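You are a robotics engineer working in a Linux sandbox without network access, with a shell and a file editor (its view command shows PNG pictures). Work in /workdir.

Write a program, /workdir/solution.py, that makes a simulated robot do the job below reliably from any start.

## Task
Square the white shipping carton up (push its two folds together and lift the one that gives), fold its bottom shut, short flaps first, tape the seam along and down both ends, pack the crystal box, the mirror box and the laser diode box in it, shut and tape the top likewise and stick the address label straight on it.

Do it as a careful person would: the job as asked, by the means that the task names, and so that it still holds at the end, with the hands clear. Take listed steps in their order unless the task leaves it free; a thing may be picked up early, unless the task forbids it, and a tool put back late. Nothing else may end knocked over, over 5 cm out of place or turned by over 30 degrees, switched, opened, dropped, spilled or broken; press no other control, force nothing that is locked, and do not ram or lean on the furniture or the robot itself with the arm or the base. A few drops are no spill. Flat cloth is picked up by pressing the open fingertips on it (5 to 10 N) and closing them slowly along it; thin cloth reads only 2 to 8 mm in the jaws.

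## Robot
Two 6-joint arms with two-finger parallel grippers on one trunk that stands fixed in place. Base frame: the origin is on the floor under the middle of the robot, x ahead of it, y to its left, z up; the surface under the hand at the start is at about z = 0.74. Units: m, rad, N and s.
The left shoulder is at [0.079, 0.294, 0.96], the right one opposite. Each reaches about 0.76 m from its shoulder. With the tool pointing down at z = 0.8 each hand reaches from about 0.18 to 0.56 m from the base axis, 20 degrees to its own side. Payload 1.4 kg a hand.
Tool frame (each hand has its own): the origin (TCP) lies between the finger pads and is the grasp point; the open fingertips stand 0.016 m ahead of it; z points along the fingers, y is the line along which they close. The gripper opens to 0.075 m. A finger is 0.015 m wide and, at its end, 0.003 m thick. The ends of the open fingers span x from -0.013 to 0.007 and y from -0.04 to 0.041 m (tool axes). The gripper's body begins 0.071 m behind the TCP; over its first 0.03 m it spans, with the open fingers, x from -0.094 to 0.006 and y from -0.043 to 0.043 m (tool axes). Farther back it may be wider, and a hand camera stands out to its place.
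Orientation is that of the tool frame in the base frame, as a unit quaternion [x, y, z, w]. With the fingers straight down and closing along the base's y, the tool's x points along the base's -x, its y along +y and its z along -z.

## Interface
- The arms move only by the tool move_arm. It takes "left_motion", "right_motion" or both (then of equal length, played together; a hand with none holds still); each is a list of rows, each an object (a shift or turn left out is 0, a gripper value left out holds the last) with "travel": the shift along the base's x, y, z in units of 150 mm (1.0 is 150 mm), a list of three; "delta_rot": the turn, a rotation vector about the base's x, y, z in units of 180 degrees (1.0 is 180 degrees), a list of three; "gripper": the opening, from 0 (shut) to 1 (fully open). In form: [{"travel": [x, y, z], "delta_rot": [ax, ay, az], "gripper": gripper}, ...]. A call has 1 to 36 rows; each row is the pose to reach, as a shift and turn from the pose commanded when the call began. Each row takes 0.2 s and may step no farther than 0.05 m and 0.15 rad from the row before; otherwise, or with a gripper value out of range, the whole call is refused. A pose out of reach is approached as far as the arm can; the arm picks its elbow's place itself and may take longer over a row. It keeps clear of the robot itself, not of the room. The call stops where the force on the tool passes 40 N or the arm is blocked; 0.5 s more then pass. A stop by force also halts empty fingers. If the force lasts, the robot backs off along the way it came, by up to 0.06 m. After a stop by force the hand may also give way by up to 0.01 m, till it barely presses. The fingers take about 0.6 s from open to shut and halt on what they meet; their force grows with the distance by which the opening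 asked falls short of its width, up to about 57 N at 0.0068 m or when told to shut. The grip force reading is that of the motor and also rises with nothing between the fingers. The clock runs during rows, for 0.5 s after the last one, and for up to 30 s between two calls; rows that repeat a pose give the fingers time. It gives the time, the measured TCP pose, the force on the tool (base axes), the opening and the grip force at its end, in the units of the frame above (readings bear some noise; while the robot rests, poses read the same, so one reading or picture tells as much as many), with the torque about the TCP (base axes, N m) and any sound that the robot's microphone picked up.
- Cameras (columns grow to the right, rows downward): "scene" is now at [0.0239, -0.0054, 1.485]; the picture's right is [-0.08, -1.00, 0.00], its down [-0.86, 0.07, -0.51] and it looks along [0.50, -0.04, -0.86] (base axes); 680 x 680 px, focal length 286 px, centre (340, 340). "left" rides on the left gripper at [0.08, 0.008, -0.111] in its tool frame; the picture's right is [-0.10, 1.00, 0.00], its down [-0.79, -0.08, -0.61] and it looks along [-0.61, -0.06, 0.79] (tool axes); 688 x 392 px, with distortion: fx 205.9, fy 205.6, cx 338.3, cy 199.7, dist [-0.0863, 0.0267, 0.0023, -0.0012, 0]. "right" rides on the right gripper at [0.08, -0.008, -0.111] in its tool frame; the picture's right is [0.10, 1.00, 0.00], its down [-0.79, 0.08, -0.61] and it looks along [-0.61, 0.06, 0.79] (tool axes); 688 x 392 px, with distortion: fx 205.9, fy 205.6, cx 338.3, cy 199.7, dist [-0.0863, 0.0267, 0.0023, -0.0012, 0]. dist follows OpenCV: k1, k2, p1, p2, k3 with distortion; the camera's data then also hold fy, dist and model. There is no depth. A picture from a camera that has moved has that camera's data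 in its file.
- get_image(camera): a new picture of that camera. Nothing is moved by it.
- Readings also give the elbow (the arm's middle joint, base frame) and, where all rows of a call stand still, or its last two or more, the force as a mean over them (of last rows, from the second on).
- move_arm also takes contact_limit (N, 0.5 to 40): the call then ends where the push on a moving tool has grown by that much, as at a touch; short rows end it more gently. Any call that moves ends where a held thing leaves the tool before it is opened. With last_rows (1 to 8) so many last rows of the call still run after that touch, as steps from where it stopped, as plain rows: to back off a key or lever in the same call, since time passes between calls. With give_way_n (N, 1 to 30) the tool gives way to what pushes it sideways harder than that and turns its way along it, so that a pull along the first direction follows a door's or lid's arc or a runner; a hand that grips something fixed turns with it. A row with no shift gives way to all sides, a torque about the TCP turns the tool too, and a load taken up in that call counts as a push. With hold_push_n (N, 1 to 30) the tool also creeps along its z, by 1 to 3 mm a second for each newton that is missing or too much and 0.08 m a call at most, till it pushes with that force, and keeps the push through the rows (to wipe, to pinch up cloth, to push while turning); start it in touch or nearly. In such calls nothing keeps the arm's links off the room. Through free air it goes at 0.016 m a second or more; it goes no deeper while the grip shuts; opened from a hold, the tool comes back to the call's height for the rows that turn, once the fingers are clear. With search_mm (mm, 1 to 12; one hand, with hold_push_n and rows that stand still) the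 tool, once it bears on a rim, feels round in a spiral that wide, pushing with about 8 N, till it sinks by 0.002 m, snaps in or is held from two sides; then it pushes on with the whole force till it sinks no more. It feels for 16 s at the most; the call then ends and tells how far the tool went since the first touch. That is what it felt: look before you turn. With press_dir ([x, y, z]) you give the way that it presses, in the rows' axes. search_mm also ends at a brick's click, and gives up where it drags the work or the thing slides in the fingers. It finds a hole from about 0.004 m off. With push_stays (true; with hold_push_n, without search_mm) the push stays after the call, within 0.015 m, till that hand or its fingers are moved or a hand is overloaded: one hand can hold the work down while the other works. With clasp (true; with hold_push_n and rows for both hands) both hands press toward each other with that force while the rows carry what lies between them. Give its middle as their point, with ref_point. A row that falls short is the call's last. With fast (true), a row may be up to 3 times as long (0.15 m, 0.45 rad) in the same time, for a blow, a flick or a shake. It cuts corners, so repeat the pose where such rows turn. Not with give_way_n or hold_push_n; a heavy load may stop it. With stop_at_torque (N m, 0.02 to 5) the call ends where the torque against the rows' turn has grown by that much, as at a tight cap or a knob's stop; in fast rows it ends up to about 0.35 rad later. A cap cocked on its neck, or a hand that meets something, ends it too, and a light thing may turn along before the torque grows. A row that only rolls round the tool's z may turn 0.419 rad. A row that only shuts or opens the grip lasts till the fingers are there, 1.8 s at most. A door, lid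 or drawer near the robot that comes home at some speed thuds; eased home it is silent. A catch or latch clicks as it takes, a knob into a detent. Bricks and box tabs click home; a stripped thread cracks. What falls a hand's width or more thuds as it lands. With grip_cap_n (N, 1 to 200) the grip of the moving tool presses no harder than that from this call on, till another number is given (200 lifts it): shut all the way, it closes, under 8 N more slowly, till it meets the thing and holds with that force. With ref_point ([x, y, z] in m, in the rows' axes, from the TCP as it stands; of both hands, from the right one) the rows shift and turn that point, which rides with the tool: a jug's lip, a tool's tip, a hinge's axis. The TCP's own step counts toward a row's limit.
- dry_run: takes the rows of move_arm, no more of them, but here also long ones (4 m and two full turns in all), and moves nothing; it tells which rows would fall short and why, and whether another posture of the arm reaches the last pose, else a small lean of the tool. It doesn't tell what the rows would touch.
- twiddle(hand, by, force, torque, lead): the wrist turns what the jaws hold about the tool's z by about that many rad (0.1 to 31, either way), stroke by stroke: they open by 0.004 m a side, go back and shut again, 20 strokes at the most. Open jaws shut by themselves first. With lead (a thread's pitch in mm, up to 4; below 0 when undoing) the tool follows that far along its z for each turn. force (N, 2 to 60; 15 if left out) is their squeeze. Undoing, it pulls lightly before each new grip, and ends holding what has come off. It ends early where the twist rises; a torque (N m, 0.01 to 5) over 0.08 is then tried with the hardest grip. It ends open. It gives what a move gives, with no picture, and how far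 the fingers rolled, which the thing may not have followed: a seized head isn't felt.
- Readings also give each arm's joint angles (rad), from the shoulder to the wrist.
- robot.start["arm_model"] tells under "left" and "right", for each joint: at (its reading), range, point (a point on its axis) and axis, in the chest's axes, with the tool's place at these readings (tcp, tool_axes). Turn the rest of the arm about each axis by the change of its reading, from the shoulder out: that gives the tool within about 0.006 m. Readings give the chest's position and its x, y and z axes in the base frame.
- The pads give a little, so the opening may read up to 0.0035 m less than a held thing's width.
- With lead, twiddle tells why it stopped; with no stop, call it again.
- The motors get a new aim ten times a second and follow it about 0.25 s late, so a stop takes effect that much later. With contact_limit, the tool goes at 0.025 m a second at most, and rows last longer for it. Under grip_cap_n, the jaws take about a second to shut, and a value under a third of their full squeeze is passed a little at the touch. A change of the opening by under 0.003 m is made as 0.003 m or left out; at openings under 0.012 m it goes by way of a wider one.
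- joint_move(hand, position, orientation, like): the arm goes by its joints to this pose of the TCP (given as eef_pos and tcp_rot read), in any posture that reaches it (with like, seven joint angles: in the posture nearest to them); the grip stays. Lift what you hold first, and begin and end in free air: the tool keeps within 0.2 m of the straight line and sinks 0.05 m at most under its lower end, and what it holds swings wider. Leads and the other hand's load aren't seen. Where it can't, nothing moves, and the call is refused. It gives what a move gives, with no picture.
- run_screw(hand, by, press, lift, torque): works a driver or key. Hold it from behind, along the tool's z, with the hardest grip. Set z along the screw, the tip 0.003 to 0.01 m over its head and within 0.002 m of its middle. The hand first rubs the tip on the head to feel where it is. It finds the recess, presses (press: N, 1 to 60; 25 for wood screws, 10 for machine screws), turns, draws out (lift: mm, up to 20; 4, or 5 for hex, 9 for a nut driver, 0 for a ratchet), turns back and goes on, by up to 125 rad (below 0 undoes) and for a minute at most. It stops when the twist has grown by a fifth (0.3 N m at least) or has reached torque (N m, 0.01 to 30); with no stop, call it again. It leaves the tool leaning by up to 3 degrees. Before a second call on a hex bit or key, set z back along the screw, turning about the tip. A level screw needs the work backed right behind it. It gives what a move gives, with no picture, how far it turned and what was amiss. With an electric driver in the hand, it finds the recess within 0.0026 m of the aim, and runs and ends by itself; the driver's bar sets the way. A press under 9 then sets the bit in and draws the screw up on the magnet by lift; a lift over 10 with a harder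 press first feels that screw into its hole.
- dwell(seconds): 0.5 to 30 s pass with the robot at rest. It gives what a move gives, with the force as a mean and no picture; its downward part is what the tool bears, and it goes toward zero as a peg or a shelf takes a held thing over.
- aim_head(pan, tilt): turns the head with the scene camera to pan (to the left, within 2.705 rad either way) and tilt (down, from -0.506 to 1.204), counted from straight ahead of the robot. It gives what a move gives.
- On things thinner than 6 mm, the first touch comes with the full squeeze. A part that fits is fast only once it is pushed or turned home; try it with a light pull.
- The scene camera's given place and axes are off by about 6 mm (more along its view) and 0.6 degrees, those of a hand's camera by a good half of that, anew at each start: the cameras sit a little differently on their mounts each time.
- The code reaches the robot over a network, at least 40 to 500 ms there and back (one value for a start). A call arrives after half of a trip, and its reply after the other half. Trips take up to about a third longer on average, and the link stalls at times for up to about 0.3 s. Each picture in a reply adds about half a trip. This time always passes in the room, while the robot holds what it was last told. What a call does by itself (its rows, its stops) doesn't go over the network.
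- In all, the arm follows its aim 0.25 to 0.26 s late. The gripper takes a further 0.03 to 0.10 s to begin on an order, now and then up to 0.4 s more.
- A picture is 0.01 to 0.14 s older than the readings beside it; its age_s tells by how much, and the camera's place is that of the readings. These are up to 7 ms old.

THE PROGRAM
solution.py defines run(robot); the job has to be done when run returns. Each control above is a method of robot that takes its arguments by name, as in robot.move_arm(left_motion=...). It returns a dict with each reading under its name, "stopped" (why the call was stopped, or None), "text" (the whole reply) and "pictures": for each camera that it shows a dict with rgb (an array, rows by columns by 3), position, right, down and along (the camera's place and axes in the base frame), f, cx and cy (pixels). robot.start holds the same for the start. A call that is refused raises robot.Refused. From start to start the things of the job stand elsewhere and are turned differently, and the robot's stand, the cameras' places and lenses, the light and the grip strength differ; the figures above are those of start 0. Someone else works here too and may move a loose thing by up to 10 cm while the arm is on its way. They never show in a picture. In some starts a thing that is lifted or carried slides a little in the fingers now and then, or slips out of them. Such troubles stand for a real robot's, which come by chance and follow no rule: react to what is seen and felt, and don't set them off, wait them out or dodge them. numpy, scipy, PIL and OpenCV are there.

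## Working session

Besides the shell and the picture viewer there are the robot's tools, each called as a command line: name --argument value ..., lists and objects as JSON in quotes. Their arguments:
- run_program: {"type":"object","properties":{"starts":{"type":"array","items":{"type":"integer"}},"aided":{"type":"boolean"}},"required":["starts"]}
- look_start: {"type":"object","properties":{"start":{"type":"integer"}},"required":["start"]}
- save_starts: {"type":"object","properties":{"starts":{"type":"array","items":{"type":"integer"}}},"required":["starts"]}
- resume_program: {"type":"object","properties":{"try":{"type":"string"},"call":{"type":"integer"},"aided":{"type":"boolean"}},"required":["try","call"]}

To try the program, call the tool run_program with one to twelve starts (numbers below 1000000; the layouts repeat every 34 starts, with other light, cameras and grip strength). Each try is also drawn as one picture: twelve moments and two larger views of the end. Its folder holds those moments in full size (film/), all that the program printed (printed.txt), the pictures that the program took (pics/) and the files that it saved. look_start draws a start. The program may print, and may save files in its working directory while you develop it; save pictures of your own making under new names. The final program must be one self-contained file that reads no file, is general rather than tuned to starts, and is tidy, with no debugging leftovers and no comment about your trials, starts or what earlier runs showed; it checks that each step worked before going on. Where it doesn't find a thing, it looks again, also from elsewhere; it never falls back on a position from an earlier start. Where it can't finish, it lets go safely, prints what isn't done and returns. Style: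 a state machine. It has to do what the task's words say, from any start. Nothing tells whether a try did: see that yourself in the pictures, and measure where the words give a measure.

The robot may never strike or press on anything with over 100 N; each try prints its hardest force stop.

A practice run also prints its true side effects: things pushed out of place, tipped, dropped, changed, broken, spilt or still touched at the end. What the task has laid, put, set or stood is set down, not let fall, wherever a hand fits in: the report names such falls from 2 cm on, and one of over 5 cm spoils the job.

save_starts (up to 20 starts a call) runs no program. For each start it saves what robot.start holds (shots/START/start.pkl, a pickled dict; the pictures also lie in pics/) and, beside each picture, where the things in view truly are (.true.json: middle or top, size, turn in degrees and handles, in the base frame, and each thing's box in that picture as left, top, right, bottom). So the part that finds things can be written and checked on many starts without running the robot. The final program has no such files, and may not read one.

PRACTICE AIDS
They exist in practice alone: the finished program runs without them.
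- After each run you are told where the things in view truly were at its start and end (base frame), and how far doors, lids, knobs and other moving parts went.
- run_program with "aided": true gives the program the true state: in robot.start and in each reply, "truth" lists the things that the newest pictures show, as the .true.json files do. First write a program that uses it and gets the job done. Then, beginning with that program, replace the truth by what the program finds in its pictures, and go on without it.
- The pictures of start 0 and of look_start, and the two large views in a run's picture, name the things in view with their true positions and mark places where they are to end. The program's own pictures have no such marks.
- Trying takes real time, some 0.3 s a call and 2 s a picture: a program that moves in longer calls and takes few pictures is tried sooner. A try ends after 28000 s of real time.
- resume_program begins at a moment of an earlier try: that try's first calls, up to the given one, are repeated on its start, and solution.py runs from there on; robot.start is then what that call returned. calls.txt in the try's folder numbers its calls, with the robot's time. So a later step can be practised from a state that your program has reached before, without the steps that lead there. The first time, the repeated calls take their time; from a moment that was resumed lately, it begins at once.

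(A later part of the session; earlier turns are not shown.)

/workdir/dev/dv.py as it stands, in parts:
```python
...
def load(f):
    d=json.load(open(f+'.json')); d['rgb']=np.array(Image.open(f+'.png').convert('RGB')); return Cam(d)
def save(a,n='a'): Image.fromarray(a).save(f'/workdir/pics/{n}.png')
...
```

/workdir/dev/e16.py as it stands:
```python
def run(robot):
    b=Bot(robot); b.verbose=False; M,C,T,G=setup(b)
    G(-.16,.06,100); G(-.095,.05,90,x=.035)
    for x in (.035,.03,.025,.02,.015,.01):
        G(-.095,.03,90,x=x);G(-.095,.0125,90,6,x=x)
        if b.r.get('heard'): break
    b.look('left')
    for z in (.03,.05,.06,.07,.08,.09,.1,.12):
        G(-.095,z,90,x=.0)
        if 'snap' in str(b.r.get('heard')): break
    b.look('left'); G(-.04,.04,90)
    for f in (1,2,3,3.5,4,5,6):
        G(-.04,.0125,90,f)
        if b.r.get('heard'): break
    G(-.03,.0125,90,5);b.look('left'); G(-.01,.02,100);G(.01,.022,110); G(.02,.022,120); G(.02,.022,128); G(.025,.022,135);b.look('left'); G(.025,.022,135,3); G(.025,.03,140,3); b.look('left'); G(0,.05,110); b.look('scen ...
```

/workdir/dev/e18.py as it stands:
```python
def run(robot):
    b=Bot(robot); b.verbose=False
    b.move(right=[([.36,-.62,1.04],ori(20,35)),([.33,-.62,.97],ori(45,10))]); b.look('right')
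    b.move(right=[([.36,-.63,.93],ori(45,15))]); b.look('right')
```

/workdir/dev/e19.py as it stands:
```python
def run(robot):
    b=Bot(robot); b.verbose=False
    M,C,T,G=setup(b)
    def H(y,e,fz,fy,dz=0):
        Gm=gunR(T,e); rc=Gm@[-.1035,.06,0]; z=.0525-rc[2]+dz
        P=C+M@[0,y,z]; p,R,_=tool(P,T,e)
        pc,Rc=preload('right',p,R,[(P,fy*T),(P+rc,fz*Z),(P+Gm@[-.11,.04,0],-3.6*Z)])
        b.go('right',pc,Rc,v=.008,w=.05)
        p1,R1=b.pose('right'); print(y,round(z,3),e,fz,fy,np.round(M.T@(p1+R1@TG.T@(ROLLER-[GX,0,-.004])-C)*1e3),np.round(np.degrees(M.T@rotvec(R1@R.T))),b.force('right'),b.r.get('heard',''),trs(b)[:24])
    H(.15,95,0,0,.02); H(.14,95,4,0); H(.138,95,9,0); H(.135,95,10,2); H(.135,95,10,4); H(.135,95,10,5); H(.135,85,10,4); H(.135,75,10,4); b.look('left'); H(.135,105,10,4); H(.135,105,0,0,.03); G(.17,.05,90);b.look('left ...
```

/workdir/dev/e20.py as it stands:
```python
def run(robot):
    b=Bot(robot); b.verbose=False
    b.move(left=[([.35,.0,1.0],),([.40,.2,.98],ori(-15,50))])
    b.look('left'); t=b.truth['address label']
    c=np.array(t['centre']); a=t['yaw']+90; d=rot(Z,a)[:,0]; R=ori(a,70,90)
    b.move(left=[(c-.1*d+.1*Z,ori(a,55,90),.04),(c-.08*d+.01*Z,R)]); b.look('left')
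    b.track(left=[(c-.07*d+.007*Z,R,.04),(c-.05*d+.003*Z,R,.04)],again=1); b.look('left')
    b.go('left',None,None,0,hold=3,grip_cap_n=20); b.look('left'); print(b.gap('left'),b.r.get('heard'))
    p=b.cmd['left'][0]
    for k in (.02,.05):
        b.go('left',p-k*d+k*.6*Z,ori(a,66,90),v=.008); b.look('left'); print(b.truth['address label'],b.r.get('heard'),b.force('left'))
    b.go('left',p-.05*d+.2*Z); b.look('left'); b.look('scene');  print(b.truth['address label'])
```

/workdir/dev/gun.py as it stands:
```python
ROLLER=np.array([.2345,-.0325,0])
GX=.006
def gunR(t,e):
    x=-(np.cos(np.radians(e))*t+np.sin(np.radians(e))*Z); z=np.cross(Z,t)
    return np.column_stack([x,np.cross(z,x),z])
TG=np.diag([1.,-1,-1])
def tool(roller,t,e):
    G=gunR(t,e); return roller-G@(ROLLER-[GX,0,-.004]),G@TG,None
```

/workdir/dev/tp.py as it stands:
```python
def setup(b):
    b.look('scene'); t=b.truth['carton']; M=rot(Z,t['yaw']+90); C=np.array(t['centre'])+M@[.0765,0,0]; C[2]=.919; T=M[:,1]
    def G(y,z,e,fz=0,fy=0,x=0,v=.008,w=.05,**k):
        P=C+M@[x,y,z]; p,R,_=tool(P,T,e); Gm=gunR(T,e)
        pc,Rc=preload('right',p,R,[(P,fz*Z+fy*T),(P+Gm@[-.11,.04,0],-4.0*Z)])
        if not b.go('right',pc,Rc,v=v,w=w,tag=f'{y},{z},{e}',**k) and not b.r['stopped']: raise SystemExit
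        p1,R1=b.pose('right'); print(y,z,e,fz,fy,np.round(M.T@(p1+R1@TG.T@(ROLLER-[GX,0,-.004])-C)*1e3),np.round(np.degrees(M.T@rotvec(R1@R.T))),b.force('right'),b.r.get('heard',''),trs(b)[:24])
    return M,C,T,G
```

```bash
cd /workdir/dev; wc -c e6.py e8.py e12.py e13.py e14.py e15.py e16.py e17.py e18.py e19.py e20.py gun.py tp.py core.py; cat e6.py e8.py; cat mk.sh mkr.sh; cat sheet.py zl.py
```

```text
 1742 e6.py
 2057 e8.py
 1190 e12.py
 1072 e13.py
 1646 e14.py
 1009 e15.py
  738 e16.py
  903 e17.py
  209 e18.py
  782 e19.py
  794 e20.py
  289 gun.py
  640 tp.py
 8413 core.py
21484 total
def run(robot):
    b=Bot(robot)
    b.move(left=[(b.cmd['left'][0]+[0,.03,.03],),(b.cmd['left'][0]+[0,.05,.1],),([.3,.3,.98],ori(0,10))],right=[(b.cmd['right'][0]+[0,0,.03],),(b.cmd['right'][0]+[0,0,.15],),([.3,-.3,1.0],ori(0,30,0))])
    b.look('scene'); tr(b); t=b.truth['carton']; C=np.array(t['centre']); C[2]=.74; yaw=t['yaw']+90; M=rot(Z,yaw)
    hinge=C+M@[-.05,0,.154]; y=C[1]
    R=ori(yaw,60,-90)
    b.move(right=[(hinge+M@[-.11,0,.03],R,.06),(hinge+M@[-.06,0,.0],)],v=.02)
    b.go('right',hinge-R[:,2]*.052,R,0.,v=.008,hold=3); tr(b)
    b.move(right=[([.33,y,.97],ori(0,40,-90)),([.37,y,1.025],ori(0,15,-90))],v=.015,w=.06); tr(b)
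    b.go('right',[.44,y,1.0],ori(0,14,-90),v=.01,w=.06); tr(b)
    b.go('right',[.465,y,.965],ori(0,12,-90),v=.006,w=.06); tr(b)
    b.go('right',None,None,.04,hold=3); tr(b)
    b.move(right=[([.465,y,1.03],ori(0,22,-90)),([.40,-.3,1.05],ori(0,30,0),0)],v=.02); tr(b); b.look('scene')
    t=b.truth['carton']; M=rot(Z,t['yaw']+90); C=np.array(t['centre'])+M@[.075,0,0]; C[2]=.916; print(C)
    def fl(a,r=.055,off=.0):
        o={}
        for h,s in SIDE.items():
            R=M@ori(-90*s,25); a_=np.radians(a)
            tip=C+M@[0,s*(.108-r*np.sin(a_)+off*np.cos(a_)),r*np.cos(a_)+off*np.sin(a_)]
            o[h]=(tip-R[:,2]*.016,R,0)
        return o
    def play(L,**k): b.move(**{h:[x[h] for x in L] for h in HANDS},**k); tr(b)
    play([fl(0,.1,.05),fl(0,.055,.04)]); b.look('scene')
    play([fl(a) for a in (0,15,30,45)],v=.008); b.look('scene')
    play([fl(a) for a in (60,75,90)],v=.008)
    play([fl(a) for a in (75,60,45,30)],v=.008)
    play([fl(a) for a in (45,60,75,90,105,120,135,150)],v=.008); b.look('scene')
    play([fl(a) for a in (120,90,60)],v=.008); b.look('scene')
def run(robot):
    b=Bot(robot); b.verbose=False
    def loc():
        b.look('scene')
        t=b.truth['carton']; M=rot(Z,t['yaw']+90); C=np.array(t['centre'])+M@[.076,0,0]; C[2]=.916; print(C); return C,M
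    def st(tag):
        print(tag,*[f"{h[0]} lag{np.round(b.lag[h][0]*1e3).astype(int).tolist()} F{b.force(h).tolist()}" for h in b.lag]); tr(b)
    C,M=loc()
    def fl(h,a,r=.058,off=.0):
        s=SIDE[h]; a_=np.radians(a)
        return at(C+M@[0,s*(.111-r*np.sin(a_)+off*np.cos(a_)),r*np.cos(a_)+off*np.sin(a_)],M@ori(-90*s,30),[0,0,.016],0)
    def back(h,d):
        s=SIDE[h]; return at(C+M@[0,s*(.113+d),-.015],M@ori(-90*s,45),[-.01,0,.016],.06)
    for h,o in (('right','left'),('left','right')):
        s=SIDE[o]
        b.move(**{h:[fl(h,0,off=.04)],o:[at(C+M@[0,s*.15,.06],M@ori(-90*s,35),[0,0,.016],None),back(o,.025)]},tag='near')
        b.track(**{h:[fl(h,0,off=.02)]+[fl(h,a) for a in (0,15,30,45,60,75,90)],o:[back(o,.01),back(o,0)]},tag='fold')
        b.move(**{h:[(b.pose(h)[0]+.06*Z,)],o:[back(o,.03)]},v=.02,tag='up')
        b.move(**{o:[fl(o,0,off=.04)]})
        C,M=loc()
    def strad(h,x,z,th,g,fing=-1):
        s=SIDE[h]; R=M@rot([0,1,0],-th)@ori(-90*s,25)
        return at(C+M@[.077+x,s*.07,z+.003],R,[.004,fing*s*(g/2+.002),.016],g)
    both=lambda L:{h:[strad(h,*a) for a in L] for h in HANDS}
    b.move(**{h:[(strad(h,-.055,.09,10,.075)[0]+M@[0,SIDE[h]*.06,-.01],strad(h,-.055,.09,10,.075)[1],0.),strad(h,-.055,.085,10,.075)] for h in HANDS}); b.look('scene')
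    D=-.018
    b.track(**both([(-.055,z,10,.075) for z in (.04,.01,D,D)]),tag='down')
    b.track(**both([(-.055,D,th,.075) for th in (28,45)]),keep=True,tag='pitch')
    b.track(**both([(-.055,D,45,g) for g in (.066,.057,.048,.044)]),keep=True,tag='close'); b.look('scene')
    b.track(**both([(-.035,.028,45,.044,1),(-.042,.02,32,.05,1),(-.047,.008,20,.055,1),(-.048,-.004,10,.055,1),(-.048,-.008,10,.055,1)]),keep=True,tag='flat'); b.look('scene')
    b.move(**both([(-.035,.05,10,.07,1),(-.035,.09,15,.07,1)]),v=.015); tr(b); b.look('scene')
#!/bin/bash
# usage: mk.sh files...   -> concatenates into solution.py
cd /workdir/dev; cat "$@" > /workdir/solution.py; python3 -m py_compile /workdir/solution.py
#!/bin/bash
# usage: mkr.sh run call files...  -> solution.py with the commanded pose of that moment
cd /workdir/dev; r=$1; c=$2; shift 2
python3 - "$r" "$c" > /tmp/res.py <<'P'
import sys,glob
d=glob.glob('/workdir/runs/'+sys.argv[1]+'*')[0]
t=[float(l.split()[1]) for l in open(d+'/calls.txt') if l.split()[0]==sys.argv[2]][0]
L=[eval(l)[:2] for l in open(d+'/cmds.txt')]
print('RESUME =',[l for l in L if l[0]<=t+.01][-1:])
P
cat /tmp/res.py "$@" > /workdir/solution.py; python3 -m py_compile /workdir/solution.py
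import sys,glob,os
from PIL import Image, ImageDraw
# sheet.py run pattern lastN [cols] [crop] [scale]
runs=sorted(glob.glob('/workdir/runs/*'),key=lambda d:int(os.path.basename(d).split('_')[0]))
run=runs[-1] if sys.argv[1]=='last' else [r for r in runs if os.path.basename(r).startswith(sys.argv[1])][-1]
fs=[]
for p in sys.argv[2].split(','): fs+=glob.glob(run+'/pics/*'+p+'.png')
fs=sorted(set(fs),key=lambda f:int(os.path.basename(f).split('_')[0]))
a=sys.argv[3]; fs=fs[-int(a):] if ':' not in a else eval('fs['+a+']')
cols=int(sys.argv[4]) if len(sys.argv)>4 else 3
crop=eval(sys.argv[5]) if len(sys.argv)>5 and sys.argv[5]!='-' else (180,180,560,450)
sc=float(sys.argv[6]) if len(sys.argv)>6 else 1
w,h=int((crop[2]-crop[0])*sc),int((crop[3]-crop[1])*sc)
W=Image.new('RGB',(w*cols,h*((len(fs)+cols-1)//cols)))
for i,f in enumerate(fs):
    im=Image.open(f)
    if 'scene' in f: im=im.crop(crop)
    else: im=im.rotate(180); cw=min(688,int(392*w/h)); im=im.crop((344-cw//2,0,344+cw//2,392))
    im=im.resize((w,h),Image.LANCZOS); ImageDraw.Draw(im).text((3,3),os.path.basename(f)[:-4],fill=(255,0,255)); W.paste(im,((i%cols)*w,(i//cols)*h))
W.save('/workdir/pics/a.png'); print(run,len(fs),W.size)
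import sys,glob,os
from PIL import Image, ImageDraw
# zl.py cam crop scale cols [run] [slice]: zoom on hand pictures, turned upright
runs=sorted(glob.glob('/workdir/runs/*'),key=lambda d:int(os.path.basename(d).split('_')[0]))
run=runs[-1] if len(sys.argv)<6 or sys.argv[5]=='last' else [r for r in runs if os.path.basename(r).startswith(sys.argv[5])][-1]
fs=sorted(glob.glob(run+f'/pics/*_{sys.argv[1]}.png'),key=lambda f:int(os.path.basename(f).split('_')[0]))
if len(sys.argv)>6: fs=eval('fs['+sys.argv[6]+']')
c=eval(sys.argv[2]); s=float(sys.argv[3]); n=int(sys.argv[4]); w,h=int((c[2]-c[0])*s),int((c[3]-c[1])*s)
W=Image.new('RGB',(w*n,h*((len(fs)+n-1)//n)))
for i,f in enumerate(fs):
    im=Image.open(f); im=im if 'scene' in f else im.rotate(180)
    im=im.crop(c).resize((w,h),Image.LANCZOS); ImageDraw.Draw(im).text((3,3),os.path.basename(f)[:-4],fill=(255,0,255)); W.paste(im,((i%n)*w,(i//n)*h))
W.save('/workdir/pics/a.png'); print(run,len(fs),W.size)
```

```bash
cd /workdir/dev; for f in e5.py e12.py e13.py e14.py e15.py e16.py e17.py e19.py e20.py gun.py tp.py aid.py; do echo "## $f"; cat $f; done; cd ..; python3 tab.py 2>/dev/null | cut -c1-170
```

```text
## e5.py
def run(robot):
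    b=Bot(robot)
    b.move(left=[(b.cmd['left'][0]+[0,.03,.03],),(b.cmd['left'][0]+[0,.05,.1],),([.3,.3,.98],ori(0,10))],right=[(b.cmd['right'][0]+[0,0,.03],),(b.cmd['right'][0]+[0,0,.15],),([.3,-.3,1.0],ori(0,30,0))])
    b.look('scene'); tr(b); t=b.truth['carton']; C=np.array(t['centre']); C[2]=.74; yaw=t['yaw']+90; M=rot(Z,yaw)
    hinge=C+M@[-.05,0,.154]
    R=ori(yaw,60,-90)
    b.move(right=[(hinge+M@[-.11,0,.03],R,.06),(hinge+M@[-.06,0,.0],)],v=.02); b.look('scene'); tr(b)
    b.go('right',hinge-R[:,2]*.052,R,0.,v=.008,hold=3); tr(b); b.look('scene')
    b.go('right',[.33,-.104,.97],ori(yaw,40,-90),v=.015,w=.06); tr(b)
    b.go('right',[.40,-.104,1.02],ori(yaw,20,-90),v=.015,w=.06); tr(b); b.look('scene')
    b.go('right',[.49,-.11,1.01],ori(30,22,-90),v=.015,w=.06); tr(b); b.look('scene')
    b.go('right',[.50,-.11,.98],ori(30,14,-90),v=.006,w=.06); tr(b)
    b.go('right',[.505,-.11,.965],ori(30,10,-90),v=.006,w=.06); tr(b); b.look('scene')
    b.go('right',None,None,.04,hold=3); tr(b)
    b.go('right',[.48,-.125,1.04],ori(30,30,-90),v=.02); tr(b); b.look('scene')
## e12.py
def run(robot):
    b=Bot(robot); b.verbose=False
    def loc():
        b.look('scene')
        t=b.truth['carton']; M=rot(Z,t['yaw']+90); C=np.array(t['centre'])+M@[.0765,0,0]; C[2]=.915; return C,M
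    C,M=loc()
    def K(x,y,z,tilt=47,d=6):
        return at(C+M@[x,y,z],M@ori(90+d,tilt,180),[-.0535,0,-.0275],0)
    def A(x,y,z,th=0,g=0,f=0,tilt=35):
        return at(C+M@[x,y,z],M@rot([0,1,0],-th)@ori(-90,tilt),[.003,f*g/2,.016],g)
    print([np.round(np.degrees(joints('right',*K(-.03,y,z)[:2]))) for y,z in ((-.05,.1),(0,0))])
    b.move(left=[A(0,.11,.09)],right=[([.36,-.18,1.04],ori(75,45,0),0),([.36,-.16,1.04],ori(80,47,90),0),K(-.03,-.05,.11)]); b.look('scene')
    b.track(left=[A(0,.07,z) for z in (.04,.01,-.01,-.01)],right=[K(-.03,-.03,z) for z in (.08,.06,.04,.02)],tag='down')
    b.track(right=[K(-.03,-.02,.005),K(-.03,0,.003),K(-.03,0,-.003)],keep=True,tag='keel'); b.look('scene')
    b.move(left=[A(0,.1,.06),A(0,.12,.11),A(.11,.06,.11),A(.11,.05,.06)])
    def F(be,r=.06):
        return A(.078-r*np.sin(np.radians(be)),.05,r*np.cos(np.radians(be))+.003)
    b.track(left=[A(.095,.05,.06)]+[F(be) for be in (0,15,30,45,60,75,90,95)],tag='far'); b.look('scene')
## e13.py
def run(robot):
    b=Bot(robot); b.verbose=False
    def loc():
        b.look('scene')
        t=b.truth['carton']; M=rot(Z,t['yaw']+90); C=np.array(t['centre'])+M@[.0765,0,0]; C[2]=.915; return C,M
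    C,M=loc()
    def A(h,x,y,z,th=0,g=0,f=0,tilt=45):
        return at(C+M@[x,y,z],M@rot([0,1,0],-th)@ori(-90*SIDE[h],tilt),[.003,f*g/2,.016],g)
    def F(h,be,r=.058,off=0):
        s=SIDE[h]; a=np.radians(be)
        return A(h,s*(.078-r*np.sin(a)+off*np.cos(a)),s*.025,r*np.cos(a)+.004+off*np.sin(a))
    b.move(left=[A('left',0,.15,.1,tilt=60),A('left',.07,.05,.11),F('left',25,off=.025)],right=[([.36,-.2,1.04],ori(80,47,90),0),([.33,-.17,1.05],ori(75,45,0),0),F('right',25,off=.03)])
    b.track(**{h:[F(h,25,off=.015)]+[F(h,be) for be in (30,45,60,72,84,92,94)] for h in HANDS},limit=.035,tag='press'); b.look('scene')
    b.track(left=[A('left',.02,.025,.0,8,.04,1),A('left',.02,.025,-.002,0,.04,1),A('left',.02,.025,-.004,-4,.04,1)],keep=True,limit=.045,tag='span')
    p,R=b.pose('right'); b.move(right=[(p+[0,-.02,.04],),(p+[0,-.12,.08],)]); b.look('scene')
## e14.py
def run(robot):
    b=Bot(robot); b.verbose=False
    def loc():
        b.look('scene')
        t=b.truth['carton']; M=rot(Z,t['yaw']+90); C=np.array(t['centre'])+M@[.0765,0,0]; C[2]=.915; return C,M
    def A(h,x,y,z,th=0,g=0,f=0,tilt=45):
        return at(C+M@[x,y,z],M@rot([0,1,0],-th)@ori(-90*SIDE[h],tilt),[.003,f*g/2,.016],g)
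    b.r=robot.dwell(seconds=10); C,M=loc()
    b.move(left=[A('left',.03,.03,.06),A('left',0,.08,.08,0,.06)],right=[A('right',-.03,-.03,.06),([.35,-.25,1.0],ori(40,30))],v=.02,tag='up')
    b.move(right=[([.35,-.42,.93],ori(0,0),.075)]); tr(b)
    y=-3; H=np.array([.559,-.506,.769])-rot(Z,y)@[.0938,.0174,0]
    P=H+rot(Z,y)@[GX,0,-.004]
    b.go("right",P+[0,0,.08],ori(y,18),.05); b.go('right',P,v=.015); b.go('right',None,None,0,hold=3,grip_cap_n=200)
    Q=np.array([.42,-.42,P[2]])
    b.move(right=[(P+.06*Z,),(Q+.06*Z,ori(-110,18)),(Q+.003*Z,)],v=.02); b.go('right',None,None,.05,hold=3); b.look('right')
    b.go('right',Q+.08*Z); b.look('right'); b.look('scene')
    t=b.truth.get('red tape gun',{'handles':[Q-rot(Z,-110)@[GX,0,-.004]],'yaw':-110}); H=np.array(t['handles'][0]); y=t['yaw']; print(t)
    P=H+rot(Z,y)@[GX,0,-.004]
    b.move(right=[(P+.08*Z,ori(-20,0)),(P+.08*Z,ori(y+180,0))]); b.go('right',P,v=.015); b.go('right',None,None,0,hold=3)
    C,M=loc(); T=M[:,1]
    b.move(right=[(P+.15*Z,),([.46,-.45,1.03],ori(40,40)),tool(C-.2*T-.05*Z,T,105)])
    b.track(left=[A('left',0,.075,z,0,g) for z,g in ((.06,.06),(.04,.06),(.025,.055),(.01,.045),(0,.04),(0,.04))],right=[tool(C-.16*T-.05*Z,T,105)],limit=.06,tag='press'); b.look('scene'); print(b.truth.get('red tape gun')); b.look('right')
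## e15.py
def run(robot):
    b=Bot(robot); b.verbose=False
    b.look('scene'); t=b.truth['carton']; M=rot(Z,t['yaw']+90); C=np.array(t['centre'])+M@[.0765,0,0]; C[2]=.919; T=M[:,1]
    p,R=b.pose('right'); pc,Rc=b.cmd['right']; dp=pc-p; dR=Rc@R.T
    def G(y,z,e,**k):
        p,R,_=tool(C+y*T+z*Z,T,e); b.go('right',p+dp,dR@R,v=.008,w=.05,tag=f'{y},{z},{e}',**k)
        p,R=b.pose('right'); print(y,z,e,np.round(M.T@(p+R@TG.T@(ROLLER-[GX,0,-.004])-C)*1e3),b.force('right'),b.r['right_moment'],b.r.get('sounds',''),[k for k in b.r if not k.startswith(('left','right','chest','head','time','text','pict','truth','stopped'))])
    G(-.13,-.06,108); G(-.09,-.06,108); G(-.08,-.06,108)
    G(-.08,-.02,108); G(-.085,.02,108); G(-.1,.04,108); G(-.09,.045,105); b.look('left')
    G(-.08,.02,100); G(-.07,-.02,95); G(-.05,-.03,90); b.look('left'); G(-.02,-.03,85); G(0,-.03,85); b.look('left'); b.look('scene')
    G(0,.03,85); G(0,.08,85); b.look('left'); b.look('scene'); G(-.1,.08,100); b.look('left'); b.look('scene')
## e16.py
def run(robot):
    b=Bot(robot); b.verbose=False; M,C,T,G=setup(b)
    G(-.16,.06,100); G(-.095,.05,90,x=.035)
    for x in (.035,.03,.025,.02,.015,.01):
        G(-.095,.03,90,x=x);G(-.095,.0125,90,6,x=x)
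        if b.r.get('heard'): break
    b.look('left')
    for z in (.03,.05,.06,.07,.08,.09,.1,.12):
        G(-.095,z,90,x=.0)
        if 'snap' in str(b.r.get('heard')): break
    b.look('left'); G(-.04,.04,90)
    for f in (1,2,3,3.5,4,5,6):
        G(-.04,.0125,90,f)
        if b.r.get('heard'): break
    G(-.03,.0125,90,5);b.look('left'); G(-.01,.02,100);G(.01,.022,110); G(.02,.022,120); G(.02,.022,128); G(.025,.022,135);b.look('left'); G(.025,.022,135,3); G(.025,.03,140,3); b.look('left'); G(0,.05,110); b.look('scene')
## e17.py
def run(robot):
    b=Bot(robot); b.verbose=False; M,C,T,G=setup(b)
    G(.0,.06,95)
    L=lambda y,z:(C+M@[0,y,z],M@ori(-90,60),.075)
    b.move(left=[L(.11,.06),L(.18,.03),L(.17,-.07),L(.125,-.07)],v=.02)
    d=np.array([.05,-.2,0])
    b.move(left=[(b.cmd['left'][0]+d,rot(Z,-8)@b.cmd['left'][1])],right=[(b.cmd['right'][0]+d,)],v=.008)
    M,C,T,G=setup(b); print(C,T)
    G(.03,.05,90); G(.03,.029,90,5)
    b.move(left=[(b.cmd['left'][0]+[0,.08,.0],),([.62,.1,.86],ori(-75,60),.075)]); b.look('left')
    G(.05,.029,75,5); G(.08,.028,60,5); G(.1,.025,50,5); b.look('left'); b.look('scene'); G(.115,.02,40,4); G(.125,.0,30,1); b.look('left'); G(.125,-.02,25,0); G(.125,-.045,20,0); b.look('left'); b.look('scene')
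    G(.135,-.045,35); G(.14,-.045,50); b.look('left'); G(.15,-.045,65); b.look('left'); G(.16,-.045,80); b.look('left'); b.look('scene'); G(.2,.05,80); b.look('left'); b.look('scene')
## e19.py
def run(robot):
    b=Bot(robot); b.verbose=False
    M,C,T,G=setup(b)
    def H(y,e,fz,fy,dz=0):
        Gm=gunR(T,e); rc=Gm@[-.1035,.06,0]; z=.0525-rc[2]+dz
        P=C+M@[0,y,z]; p,R,_=tool(P,T,e)
        pc,Rc=preload('right',p,R,[(P,fy*T),(P+rc,fz*Z),(P+Gm@[-.11,.04,0],-3.6*Z)])
        b.go('right',pc,Rc,v=.008,w=.05)
        p1,R1=b.pose('right'); print(y,round(z,3),e,fz,fy,np.round(M.T@(p1+R1@TG.T@(ROLLER-[GX,0,-.004])-C)*1e3),np.round(np.degrees(M.T@rotvec(R1@R.T))),b.force('right'),b.r.get('heard',''),trs(b)[:24])
    H(.15,95,0,0,.02); H(.14,95,4,0); H(.138,95,9,0); H(.135,95,10,2); H(.135,95,10,4); H(.135,95,10,5); H(.135,85,10,4); H(.135,75,10,4); b.look('left'); H(.135,105,10,4); H(.135,105,0,0,.03); G(.17,.05,90);b.look('left'); G(.2,.1,90); b.look('left')
## e20.py
def run(robot):
    b=Bot(robot); b.verbose=False
    b.move(left=[([.35,.0,1.0],),([.40,.2,.98],ori(-15,50))])
    b.look('left'); t=b.truth['address label']
    c=np.array(t['centre']); a=t['yaw']+90; d=rot(Z,a)[:,0]; R=ori(a,70,90)
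    b.move(left=[(c-.1*d+.1*Z,ori(a,55,90),.04),(c-.08*d+.01*Z,R)]); b.look('left')
    b.track(left=[(c-.07*d+.007*Z,R,.04),(c-.05*d+.003*Z,R,.04)],again=1); b.look('left')
    b.go('left',None,None,0,hold=3,grip_cap_n=20); b.look('left'); print(b.gap('left'),b.r.get('heard'))
    p=b.cmd['left'][0]
    for k in (.02,.05):
        b.go('left',p-k*d+k*.6*Z,ori(a,66,90),v=.008); b.look('left'); print(b.truth['address label'],b.r.get('heard'),b.force('left'))
    b.go('left',p-.05*d+.2*Z); b.look('left'); b.look('scene');  print(b.truth['address label'])
## gun.py
ROLLER=np.array([.2345,-.0325,0])
GX=.006
def gunR(t,e):
    x=-(np.cos(np.radians(e))*t+np.sin(np.radians(e))*Z); z=np.cross(Z,t)
    return np.column_stack([x,np.cross(z,x),z])
TG=np.diag([1.,-1,-1])
def tool(roller,t,e):
    G=gunR(t,e); return roller-G@(ROLLER-[GX,0,-.004]),G@TG,None
## tp.py
def setup(b):
    b.look('scene'); t=b.truth['carton']; M=rot(Z,t['yaw']+90); C=np.array(t['centre'])+M@[.0765,0,0]; C[2]=.919; T=M[:,1]
    def G(y,z,e,fz=0,fy=0,x=0,v=.008,w=.05,**k):
        P=C+M@[x,y,z]; p,R,_=tool(P,T,e); Gm=gunR(T,e)
        pc,Rc=preload('right',p,R,[(P,fz*Z+fy*T),(P+Gm@[-.11,.04,0],-4.0*Z)])
        if not b.go('right',pc,Rc,v=v,w=w,tag=f'{y},{z},{e}',**k) and not b.r['stopped']: raise SystemExit
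        p1,R1=b.pose('right'); print(y,z,e,fz,fy,np.round(M.T@(p1+R1@TG.T@(ROLLER-[GX,0,-.004])-C)*1e3),np.round(np.degrees(M.T@rotvec(R1@R.T))),b.force('right'),b.r.get('heard',''),trs(b)[:24])
    return M,C,T,G
## aid.py
def TR(b):
    return {t['name'].replace('white shipping ', ''): t for t in b.r.get('truth', [])}
def trs(b, more=()):
    T = TR(b); o = ''
    if 'carton' in T: t = T['carton']; o += f"C{t['centre']} y{t['yaw']:.0f} t{t['tilt']}"
    A = {k.split()[1][:2] + k.split()[2][0]: t['now'] for k, t in T.items() if 'now' in t}
    if 'baw' in A: o += f" w{180 - A['baw']:.0f}"
    for k in sorted(A, key=lambda k: k[::-1]):
        if k[2] != 'w' and abs(A[k]) > 2.5: o += f' {k}={A[k]:.0f}'
    for k, t in T.items():
        if k in more: o += f" {k[:8]}{t['centre']} y{t['yaw']} t{t['tilt']}"
    return o
def tr(b, more=()): print('   T:', trs(b, more))
 0 |crystal 0.47 0.18 37 |label f 0.61 0.14 -89 |laser d 0.33 0.14 22 |mirror  0.45 0.09 26 |shippin 0.44 -0.12 -103
 1 |crystal 0.32 0.25 158 |label f 0.61 0.10 -108 |laser d 0.31 0.02 83 |mirror  0.47 0.15 129 |tape gu 0.47 -0.45 19 |shippin 0.48 -0.11 -76
 2 |crystal 0.49 0.11 2 |label f 0.59 -0.12 -139 |laser d 0.35 -0.09 -66 |leaflet 0.45 -0.64 -136 |mirror  0.48 -0.05 -175
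 3 |crystal 0.42 0.20 -83 |laser d 0.47 0.29 -76 |mirror  0.51 0.11 -53
 4 |crystal 0.37 0.12 -167 |label f 0.55 0.13 -103 |laser d 0.46 0.25 -8 |mirror  0.28 -0.00 -119
 5 |crystal 0.31 0.12 116 |label f 0.53 0.17 -90 |laser d 0.38 0.33 46 |mirror  0.42 0.13 -150 |shippin 0.41 -0.04 -90
 6 |crystal 0.38 0.24 105 |label f 0.60 0.16 -103 |laser d 0.31 0.13 -134 |mirror  0.39 0.12 -168 |shippin 0.49 -0.07 -97
 7 |crystal 0.40 0.22 116 |label f 0.63 0.11 -88 |laser d 0.51 0.28 -29 |mirror  0.42 0.33 -42 |tape gu 0.48 -0.47 33 |shippin 0.38 -0.10 -75
 8 |crystal 0.42 0.29 -51 |label f 0.58 0.12 -83 |laser d 0.36 0.19 -13 |mirror  0.34 0.07 -61 |shippin 0.45 -0.09 -88
 9 |crystal 0.35 0.26 -124 |label f 0.47 0.23 -89 |laser d 0.26 0.19 9 |leaflet 0.70 -0.01 -98 |mirror  0.54 0.34 -179 |shippin 0.32 0.01 -84
10 |crystal 0.46 0.28 -68 |label f 0.61 0.18 -65 |laser d 0.36 0.20 -74 |mirror  0.45 0.17 85 |shippin 0.45 -0.04 -84
11 |crystal 0.37 0.24 -42 |label f 0.68 0.13 -120 |laser d 0.40 0.08 -15 |mirror  0.53 0.13 144 |tape gu 0.50 -0.46 24 |shippin 0.45 -0.10 -61
12 |crystal 0.44 0.26 11 |label f 0.60 0.15 -72 |laser d 0.44 0.13 172 |mirror  0.35 0.08 -89 |tape gu 0.47 -0.48 24
13 |crystal 0.40 0.21 -114 |label f 0.62 0.12 -111 |laser d 0.34 0.06 -13 |mirror  0.48 0.13 23
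14 |crystal 0.29 0.22 78 |label f 0.56 0.15 -97 |laser d 0.23 0.04 -24 |mirror  0.38 0.07 -153 |tape gu 0.42 -0.45 5 |shippin 0.35 -0.10 -78
15 |crystal 0.38 0.18 -33 |label f 0.44 0.32 -95 |laser d 0.23 0.19 171 |mirror  0.25 0.40 21 |tape gu 0.34 -0.36 -10 |shippin 0.31 -0.03 -68
16 |crystal 0.36 -0.05 149 |label f 0.62 0.17 -90 |laser d 0.44 0.24 61 |mirror  0.46 0.10 -125
17 |crystal 0.45 0.23 172 |label f 0.65 0.21 -103 |laser d 0.37 0.33 4 |mirror  0.36 0.20 110 |shippin 0.45 0.01 -61
18 |crystal 0.50 0.32 172 |label f 0.53 0.16 -91 |laser d 0.35 0.20 -171 |mirror  0.41 0.10 162 |shippin 0.45 -0.11 16
19 |crystal 0.38 0.08 -38 |label f 0.65 0.10 -90 |laser d 0.48 0.21 -70 |mirror  0.51 0.04 -86 |tape gu 0.54 -0.45 17
20 |crystal 0.32 0.21 171 |label f 0.60 0.12 -105 |laser d 0.46 0.20 42 |mirror  0.37 0.12 -10 |shippin 0.41 -0.11 -88
21 |crystal 0.46 0.38 -109 |label f 0.47 0.21 -92 |laser d 0.24 0.26 -59 |leaflet 0.68 -0.01 -92 |mirror  0.35 0.24 -78 |shippin 0.34 -0.02 -62
22 |crystal 0.34 0.06 5 |label f 0.57 0.24 -89 |laser d 0.40 0.18 -122 |mirror  0.47 0.06 162
23 |crystal 0.35 0.32 160 |label f 0.56 0.26 -91 |laser d 0.28 0.20 -55 |leaflet 0.68 -0.06 -87 |mirror  0.44 0.24 -12 |shippin 0.40 -0.00 -113
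24 |crystal 0.34 0.31 72 |label f 0.52 0.17 -76 |laser d 0.23 0.18 152 |mirror  0.39 0.20 -175 |shippin 0.32 0.00 -69
25 |crystal 0.40 0.15 -160 |label f 0.71 0.10 -83 |laser d 0.50 0.27 18 |mirror  0.55 0.17 -31
26 |crystal 0.47 0.25 133 |label f 0.61 0.08 -111 |laser d 0.33 0.06 -135 |mirror  0.31 0.16 -72 |tape gu 0.51 -0.51 -13 |shippin 0.43 -0.15 -80
27 |crystal 0.45 0.30 -175 |label f 0.61 0.12 -94 |laser d 0.40 0.11 3 |mirror  0.32 0.20 174
28 |crystal 0.42 0.22 -127 |label f 0.70 0.12 -98 |laser d 0.42 0.09 -60 |mirror  0.56 0.13 83
29 |crystal 0.40 0.27 -15 |label f 0.63 0.08 -97 |laser d 0.39 0.07 -96 |mirror  0.52 0.24 -128 |tape gu 0.46 -0.41 -9 |shippin 0.39 -0.16 -10
30 |crystal 0.41 0.22 -165 |label f 0.63 0.09 -103 |laser d 0.43 0.10 -30 |mirror  0.33 0.18 -108 |tape gu 0.45 -0.48 4 |shippin 0.46 -0.09 -83
31 |crystal 0.36 0.35 121 |label f 0.45 0.21 -77 |laser d 0.27 0.23 53 |mirror  0.58 0.30 22 |tape gu 0.39 -0.36 5 |shippin 0.37 -0.02 -74
32 |crystal 0.41 0.09 -82 |label f 0.59 0.13 -126 |laser d 0.32 0.11 7 |mirror  0.45 0.20 65
33 |crystal 0.47 -0.04 -64 |laser d 0.55 0.16 34 |leaflet 0.54 -0.51 -135 |mirror  0.41 0.02 141 |tape gu 0.17 -0.48 -16
address label {(0.076, 0.114, 0.0)}
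crystal box {(0.04, 0.085, 0.035)}
label feeder {(0.12, 0.118, 0.075)}
laser diode box {(0.045, 0.065, 0.03)}
mirror box {(0.05, 0.05, 0.035)}
white shipping carton {(0.22, 0.101, 0.004)}
white shipping carton inside {(0.208, 0.138)}
red tape gun {(0.307, 0.125, 0.058)}
leaflet {(0.42, 0.193, 0.265)}
```

```bash
cd /workdir/dev; cat e4.py; echo; cat e11.py; echo; sed -n 1,200p core.py | grep -n "def track" -A 28 | cut -c1-200; ls ../runs | tail -15; ls ../runs/054_start0; ls ../runs/046*/ ; head -c 1200 ../shots/20/pics/*scene*.true.json
```

```text
def run(robot):
    b=Bot(robot)
    b.move(left=[(b.cmd['left'][0]+[0,.03,.03],),(b.cmd['left'][0]+[0,.05,.1],)],right=[(b.cmd['right'][0]+[0,0,.03],),(b.cmd['right'][0]+[0,0,.1],)])
    b.look('scene'); tr(b); t=b.truth['carton']; C=np.array(t['centre']); C[2]=.815; M=rot(Z,t['yaw']+90)
    OUT={'left':1,'right':-1}
    def poses(C,a,sq,off=np.array([0,0,.025]),th0=68):
        o={}
        for h,s in SIDE.items():
            R=clasp_R(M,s,th0-a,52,OUT[h]); p=C+M@(rot([0,1,0],a)@off+[0,s*(.112-sq),0])
            o[h]=(p-R[:,2]*.016,R,.05)
        return o
    def play(L,**k): b.move(**{h:[x[h] for x in L] for h in HANDS},**k); tr(b)
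    play([poses(C+.06*Z,0,-.04),poses(C,0,-.03)]); b.look('scene')
    play([poses(C,0,.022)],v=.008); b.look('scene')
    low=lambda a:.075*np.cos(np.radians(a))+.127*np.sin(np.radians(a))
    cen=lambda a,lift:np.array([C[0],C[1],.74+low(a)+lift])
    play([poses(cen(a,.015),a,.022) for a in (0,15,30,45)],v=.015,w=.07); b.look('scene')
    play([poses(cen(a,.015),a,.022) for a in (60,75,90)],v=.015,w=.07); b.look('scene')
    play([poses(cen(90,-.002),90,.022)],v=.006)
    play([poses(cen(90,-.002),90,-.04)],v=.01); b.look('scene')

def run(robot):
    b=Bot(robot); b.verbose=False
    def loc():
        b.look('scene')
        t=b.truth['carton']; M=rot(Z,t['yaw']+90); C=np.array(t['centre'])+M@[.0765,0,0]; C[2]=.915; return C,M
    C,M=loc()
    def A(x,z,th,g,y=.072,f=-1):
        return at(C+M@[.075+x,y,z],M@rot([0,1,0],-th)@ori(-90,46),[.006,f*g/2,.016],g)
    def F(be,th,g,r=.058,y=.065):
        return A(-r*np.sin(np.radians(be)),r*np.cos(np.radians(be))+.003,th,g,y,1)
    def B(x,y,z,th=0):
        return at(C+M@[x,y,z],M@rot([0,1,0],-th)@ori(90,38),[.005,0,.016],0)
    b.move(left=[A(-.025,.075,25,.075,.09)],right=[B(-.025,-.085,.09)])
    D=-.008; H=B(-.025,-.062,-.008)
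    b.track(left=[A(-.025,z,25,.075) for z in (.04,.01,D,D)],right=[B(-.025,-.062,z) for z in (.04,.01,-.008,-.008)],tag='down')
    b.track(left=[A(-.015,D,32,.052),A(-.007,D,38,.03),A(-.003,-.005,44,.014),A(-.002,-.003,52,.008),A(-.002,-.003,58,.008)],right=[H],keep=True,tag='bend'); b.look('scene')
    b.track(left=[F(57,56,.012,.03),F(60,54,.016),F(66,35,.035),F(75,20,.035),F(85,10,.03),F(92,10,.02),F(97,10,.02)],right=[H],keep=True,tag='flat'); b.look('scene')
    b.move(right=[B(-.03,-.07,.05),B(-.03,-.09,.11),B(-.11,-.09,.11),B(-.10,-.05,.06)])
    def N(be,r=.06):
        return B(-.078+r*np.sin(np.radians(be)),-.04,r*np.cos(np.radians(be))+.003,20)
    b.track(right=[N(be) for be in (0,15,30,45,60,75,90,95)],tag='near'); b.look('scene')
    b.track(left=[A(-.053,-.004,10,.045,.065,1),A(-.053,-.004,0,.045,.065,1),A(-.053,-.008,-5,.045,.065,1)],keep=True,tag='span'); b.look('scene')
    b.move(right=[B(-.03,-.07,.06),B(-.03,-.15,.1)]); b.look('scene')

104:    def track(s, left=None, right=None, limit=.05, gain=.8, v=.015, w=.08, again=0, keep=False, **kw):
105-        """Goes through the waypoints one call each, aiming beyond them by what the soft arms lag."""
106-        paths = {h: p for h, p in (('left', left), ('right', right)) if p is not None}
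107-        if not hasattr(s, 'lag'): s.lag = {}
108-        for h in paths:
109-            if not keep or h not in s.lag: s.lag[h] = (np.zeros(3), np.zeros(3))
110-        n = max(len(p) for p in paths.values())
111-        for i in range(n + again):
112-            aim = {h: P[min(i, len(P) - 1)] for h, P in paths.items()}
113-            ok = s.move(**{h: [(p + s.lag[h][0], Rot.from_rotvec(s.lag[h][1]).as_matrix() @ R, g)] for h, (p, R, g) in aim.items()}, v=v, w=w, **kw)
114-            for h, (p, R, g) in aim.items() if ok else ():
115-                pm, Rm = s.pose(h)
116-                s.lag[h] = (cap(s.lag[h][0] + gain * (p - pm), limit), cap(s.lag[h][1] + gain * rotvec(R @ Rm.T), limit * 5))
117-            if not ok and 'held thing' not in str(s.r['stopped']): return False
118-        return True
119-def cap(v, m):
120-    return v * min(1., m / max(np.linalg.norm(v), 1e-9))
121-def at(point, R, local, g):
122-    """The waypoint that brings the tool's local point to the given place."""
123-    return (np.asarray(point) - R @ local, R, g)
124-def place(h, q):
125-    """The tool pose at these joint angles."""
126-    az, sh, el, wp, yaw, roll = q; dip = wp + sh + el - np.pi / 2
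127-    u = .02 + .264 * np.sin(sh) + .25224 * np.sin(sh + el - .24018) + .074 * np.cos(dip)
128-    v = .264 * np.cos(sh) + .25224 * np.cos(sh + el - .24018) - .074 * np.sin(dip)
129-    A = rot(Z, np.degrees(az))
130-    R = A @ frame([np.cos(yaw) * np.cos(dip), np.sin(yaw), -np.cos(yaw) * np.sin(dip)], [-np.sin(dip), 0, -np.cos(dip)]) @ rot(Z, np.degrees(roll))
131-    return A @ [u, 0, v] + [.06, .3 * SIDE[h], .96] + R @ [.044, 0, .1662], R
132-STIFF = np.array([80., 80., 80., 6.3, 6.3, 6.3])
051_start20
052_start20
053_start20
054_start0
054_start1
054_start10
054_start11
054_start2
054_start3
054_start4
054_start5
054_start6
054_start7
054_start8
054_start9
calls.txt
cmds.txt
film
film.png
pics
printed.txt
shots.pkl
solution.py
calls.txt
cmds.txt
film
film.png
pics
printed.txt
solution.py
{"time_s": 0.0, "things": [{"name": "white shipping carton", "centre": [0.41, -0.111, 0.742], "size": [0.22, 0.101, 0.004], "yaw": -88.0, "tilt": 0, "foot_top_z": [0.74, 0.743]}, {"name": "crystal box", "centre": [0.315, 0.209, 0.757], "size": [0.04, 0.085, 0.035], "yaw": 171.0, "tilt": 0, "foot_top_z": [0.74, 0.775], "box": [258, 371, 292, 393]}, {"name": "white shipping carton inside", "top": [0.365, -0.113, 0.818], "size": [0.208, 0.138], "yaw": -88.0}, {"name": "mirror box", "centre": [0.371, 0.118, 0.757], "size": [0.05, 0.05, 0.035], "yaw": -10.0, "tilt": 0, "foot_top_z": [0.74, 0.775], "box": [298, 356, 319, 377]}, {"name": "laser diode box", "centre": [0.462, 0.199, 0.755], "size": [0.045, 0.065, 0.03], "yaw": 42.0, "tilt": 0, "foot_top_z": [0.74, 0.77], "box": [274, 333, 299, 352]}, {"name": "address label", "centre": [0.578, 0.125, 0.815], "size": [0.076, 0.114, 0.0], "yaw": -105.0, "tilt": 0, "foot_top_z": [0.814, 0.816], "box": [299, 287, 328, 318]}, {"name": "white shipping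 carton front bottom flap", "centre": [0.321, -0.114, 0.742], "handles": [[0.29, -0.079, 0.742]], "moves": "turns", "axis": [-0.03, 1.0, 0.0], "pivot": [0.359, -0.113, 0.742], "now": 0.0, "shut_open"
```

```bash
cd /workdir; python3 - <<'P'
from PIL import Image
W=Image.new('RGB',(1600,1080))
for k,i in enumerate((0,2,9,11)):
    import pickle
    D=pickle.load(open(f'/workdir/runs/054_start{i}/shots.pkl','rb'))
    im=Image.fromarray(D[0]['pic']['rgb']).crop((130,170,600,487)).resize((800,540),Image.LANCZOS)
    W.paste(im,((k%2)*800,(k//2)*540))
W.save('pics/a.png')
P
```

```text
(no output)
```

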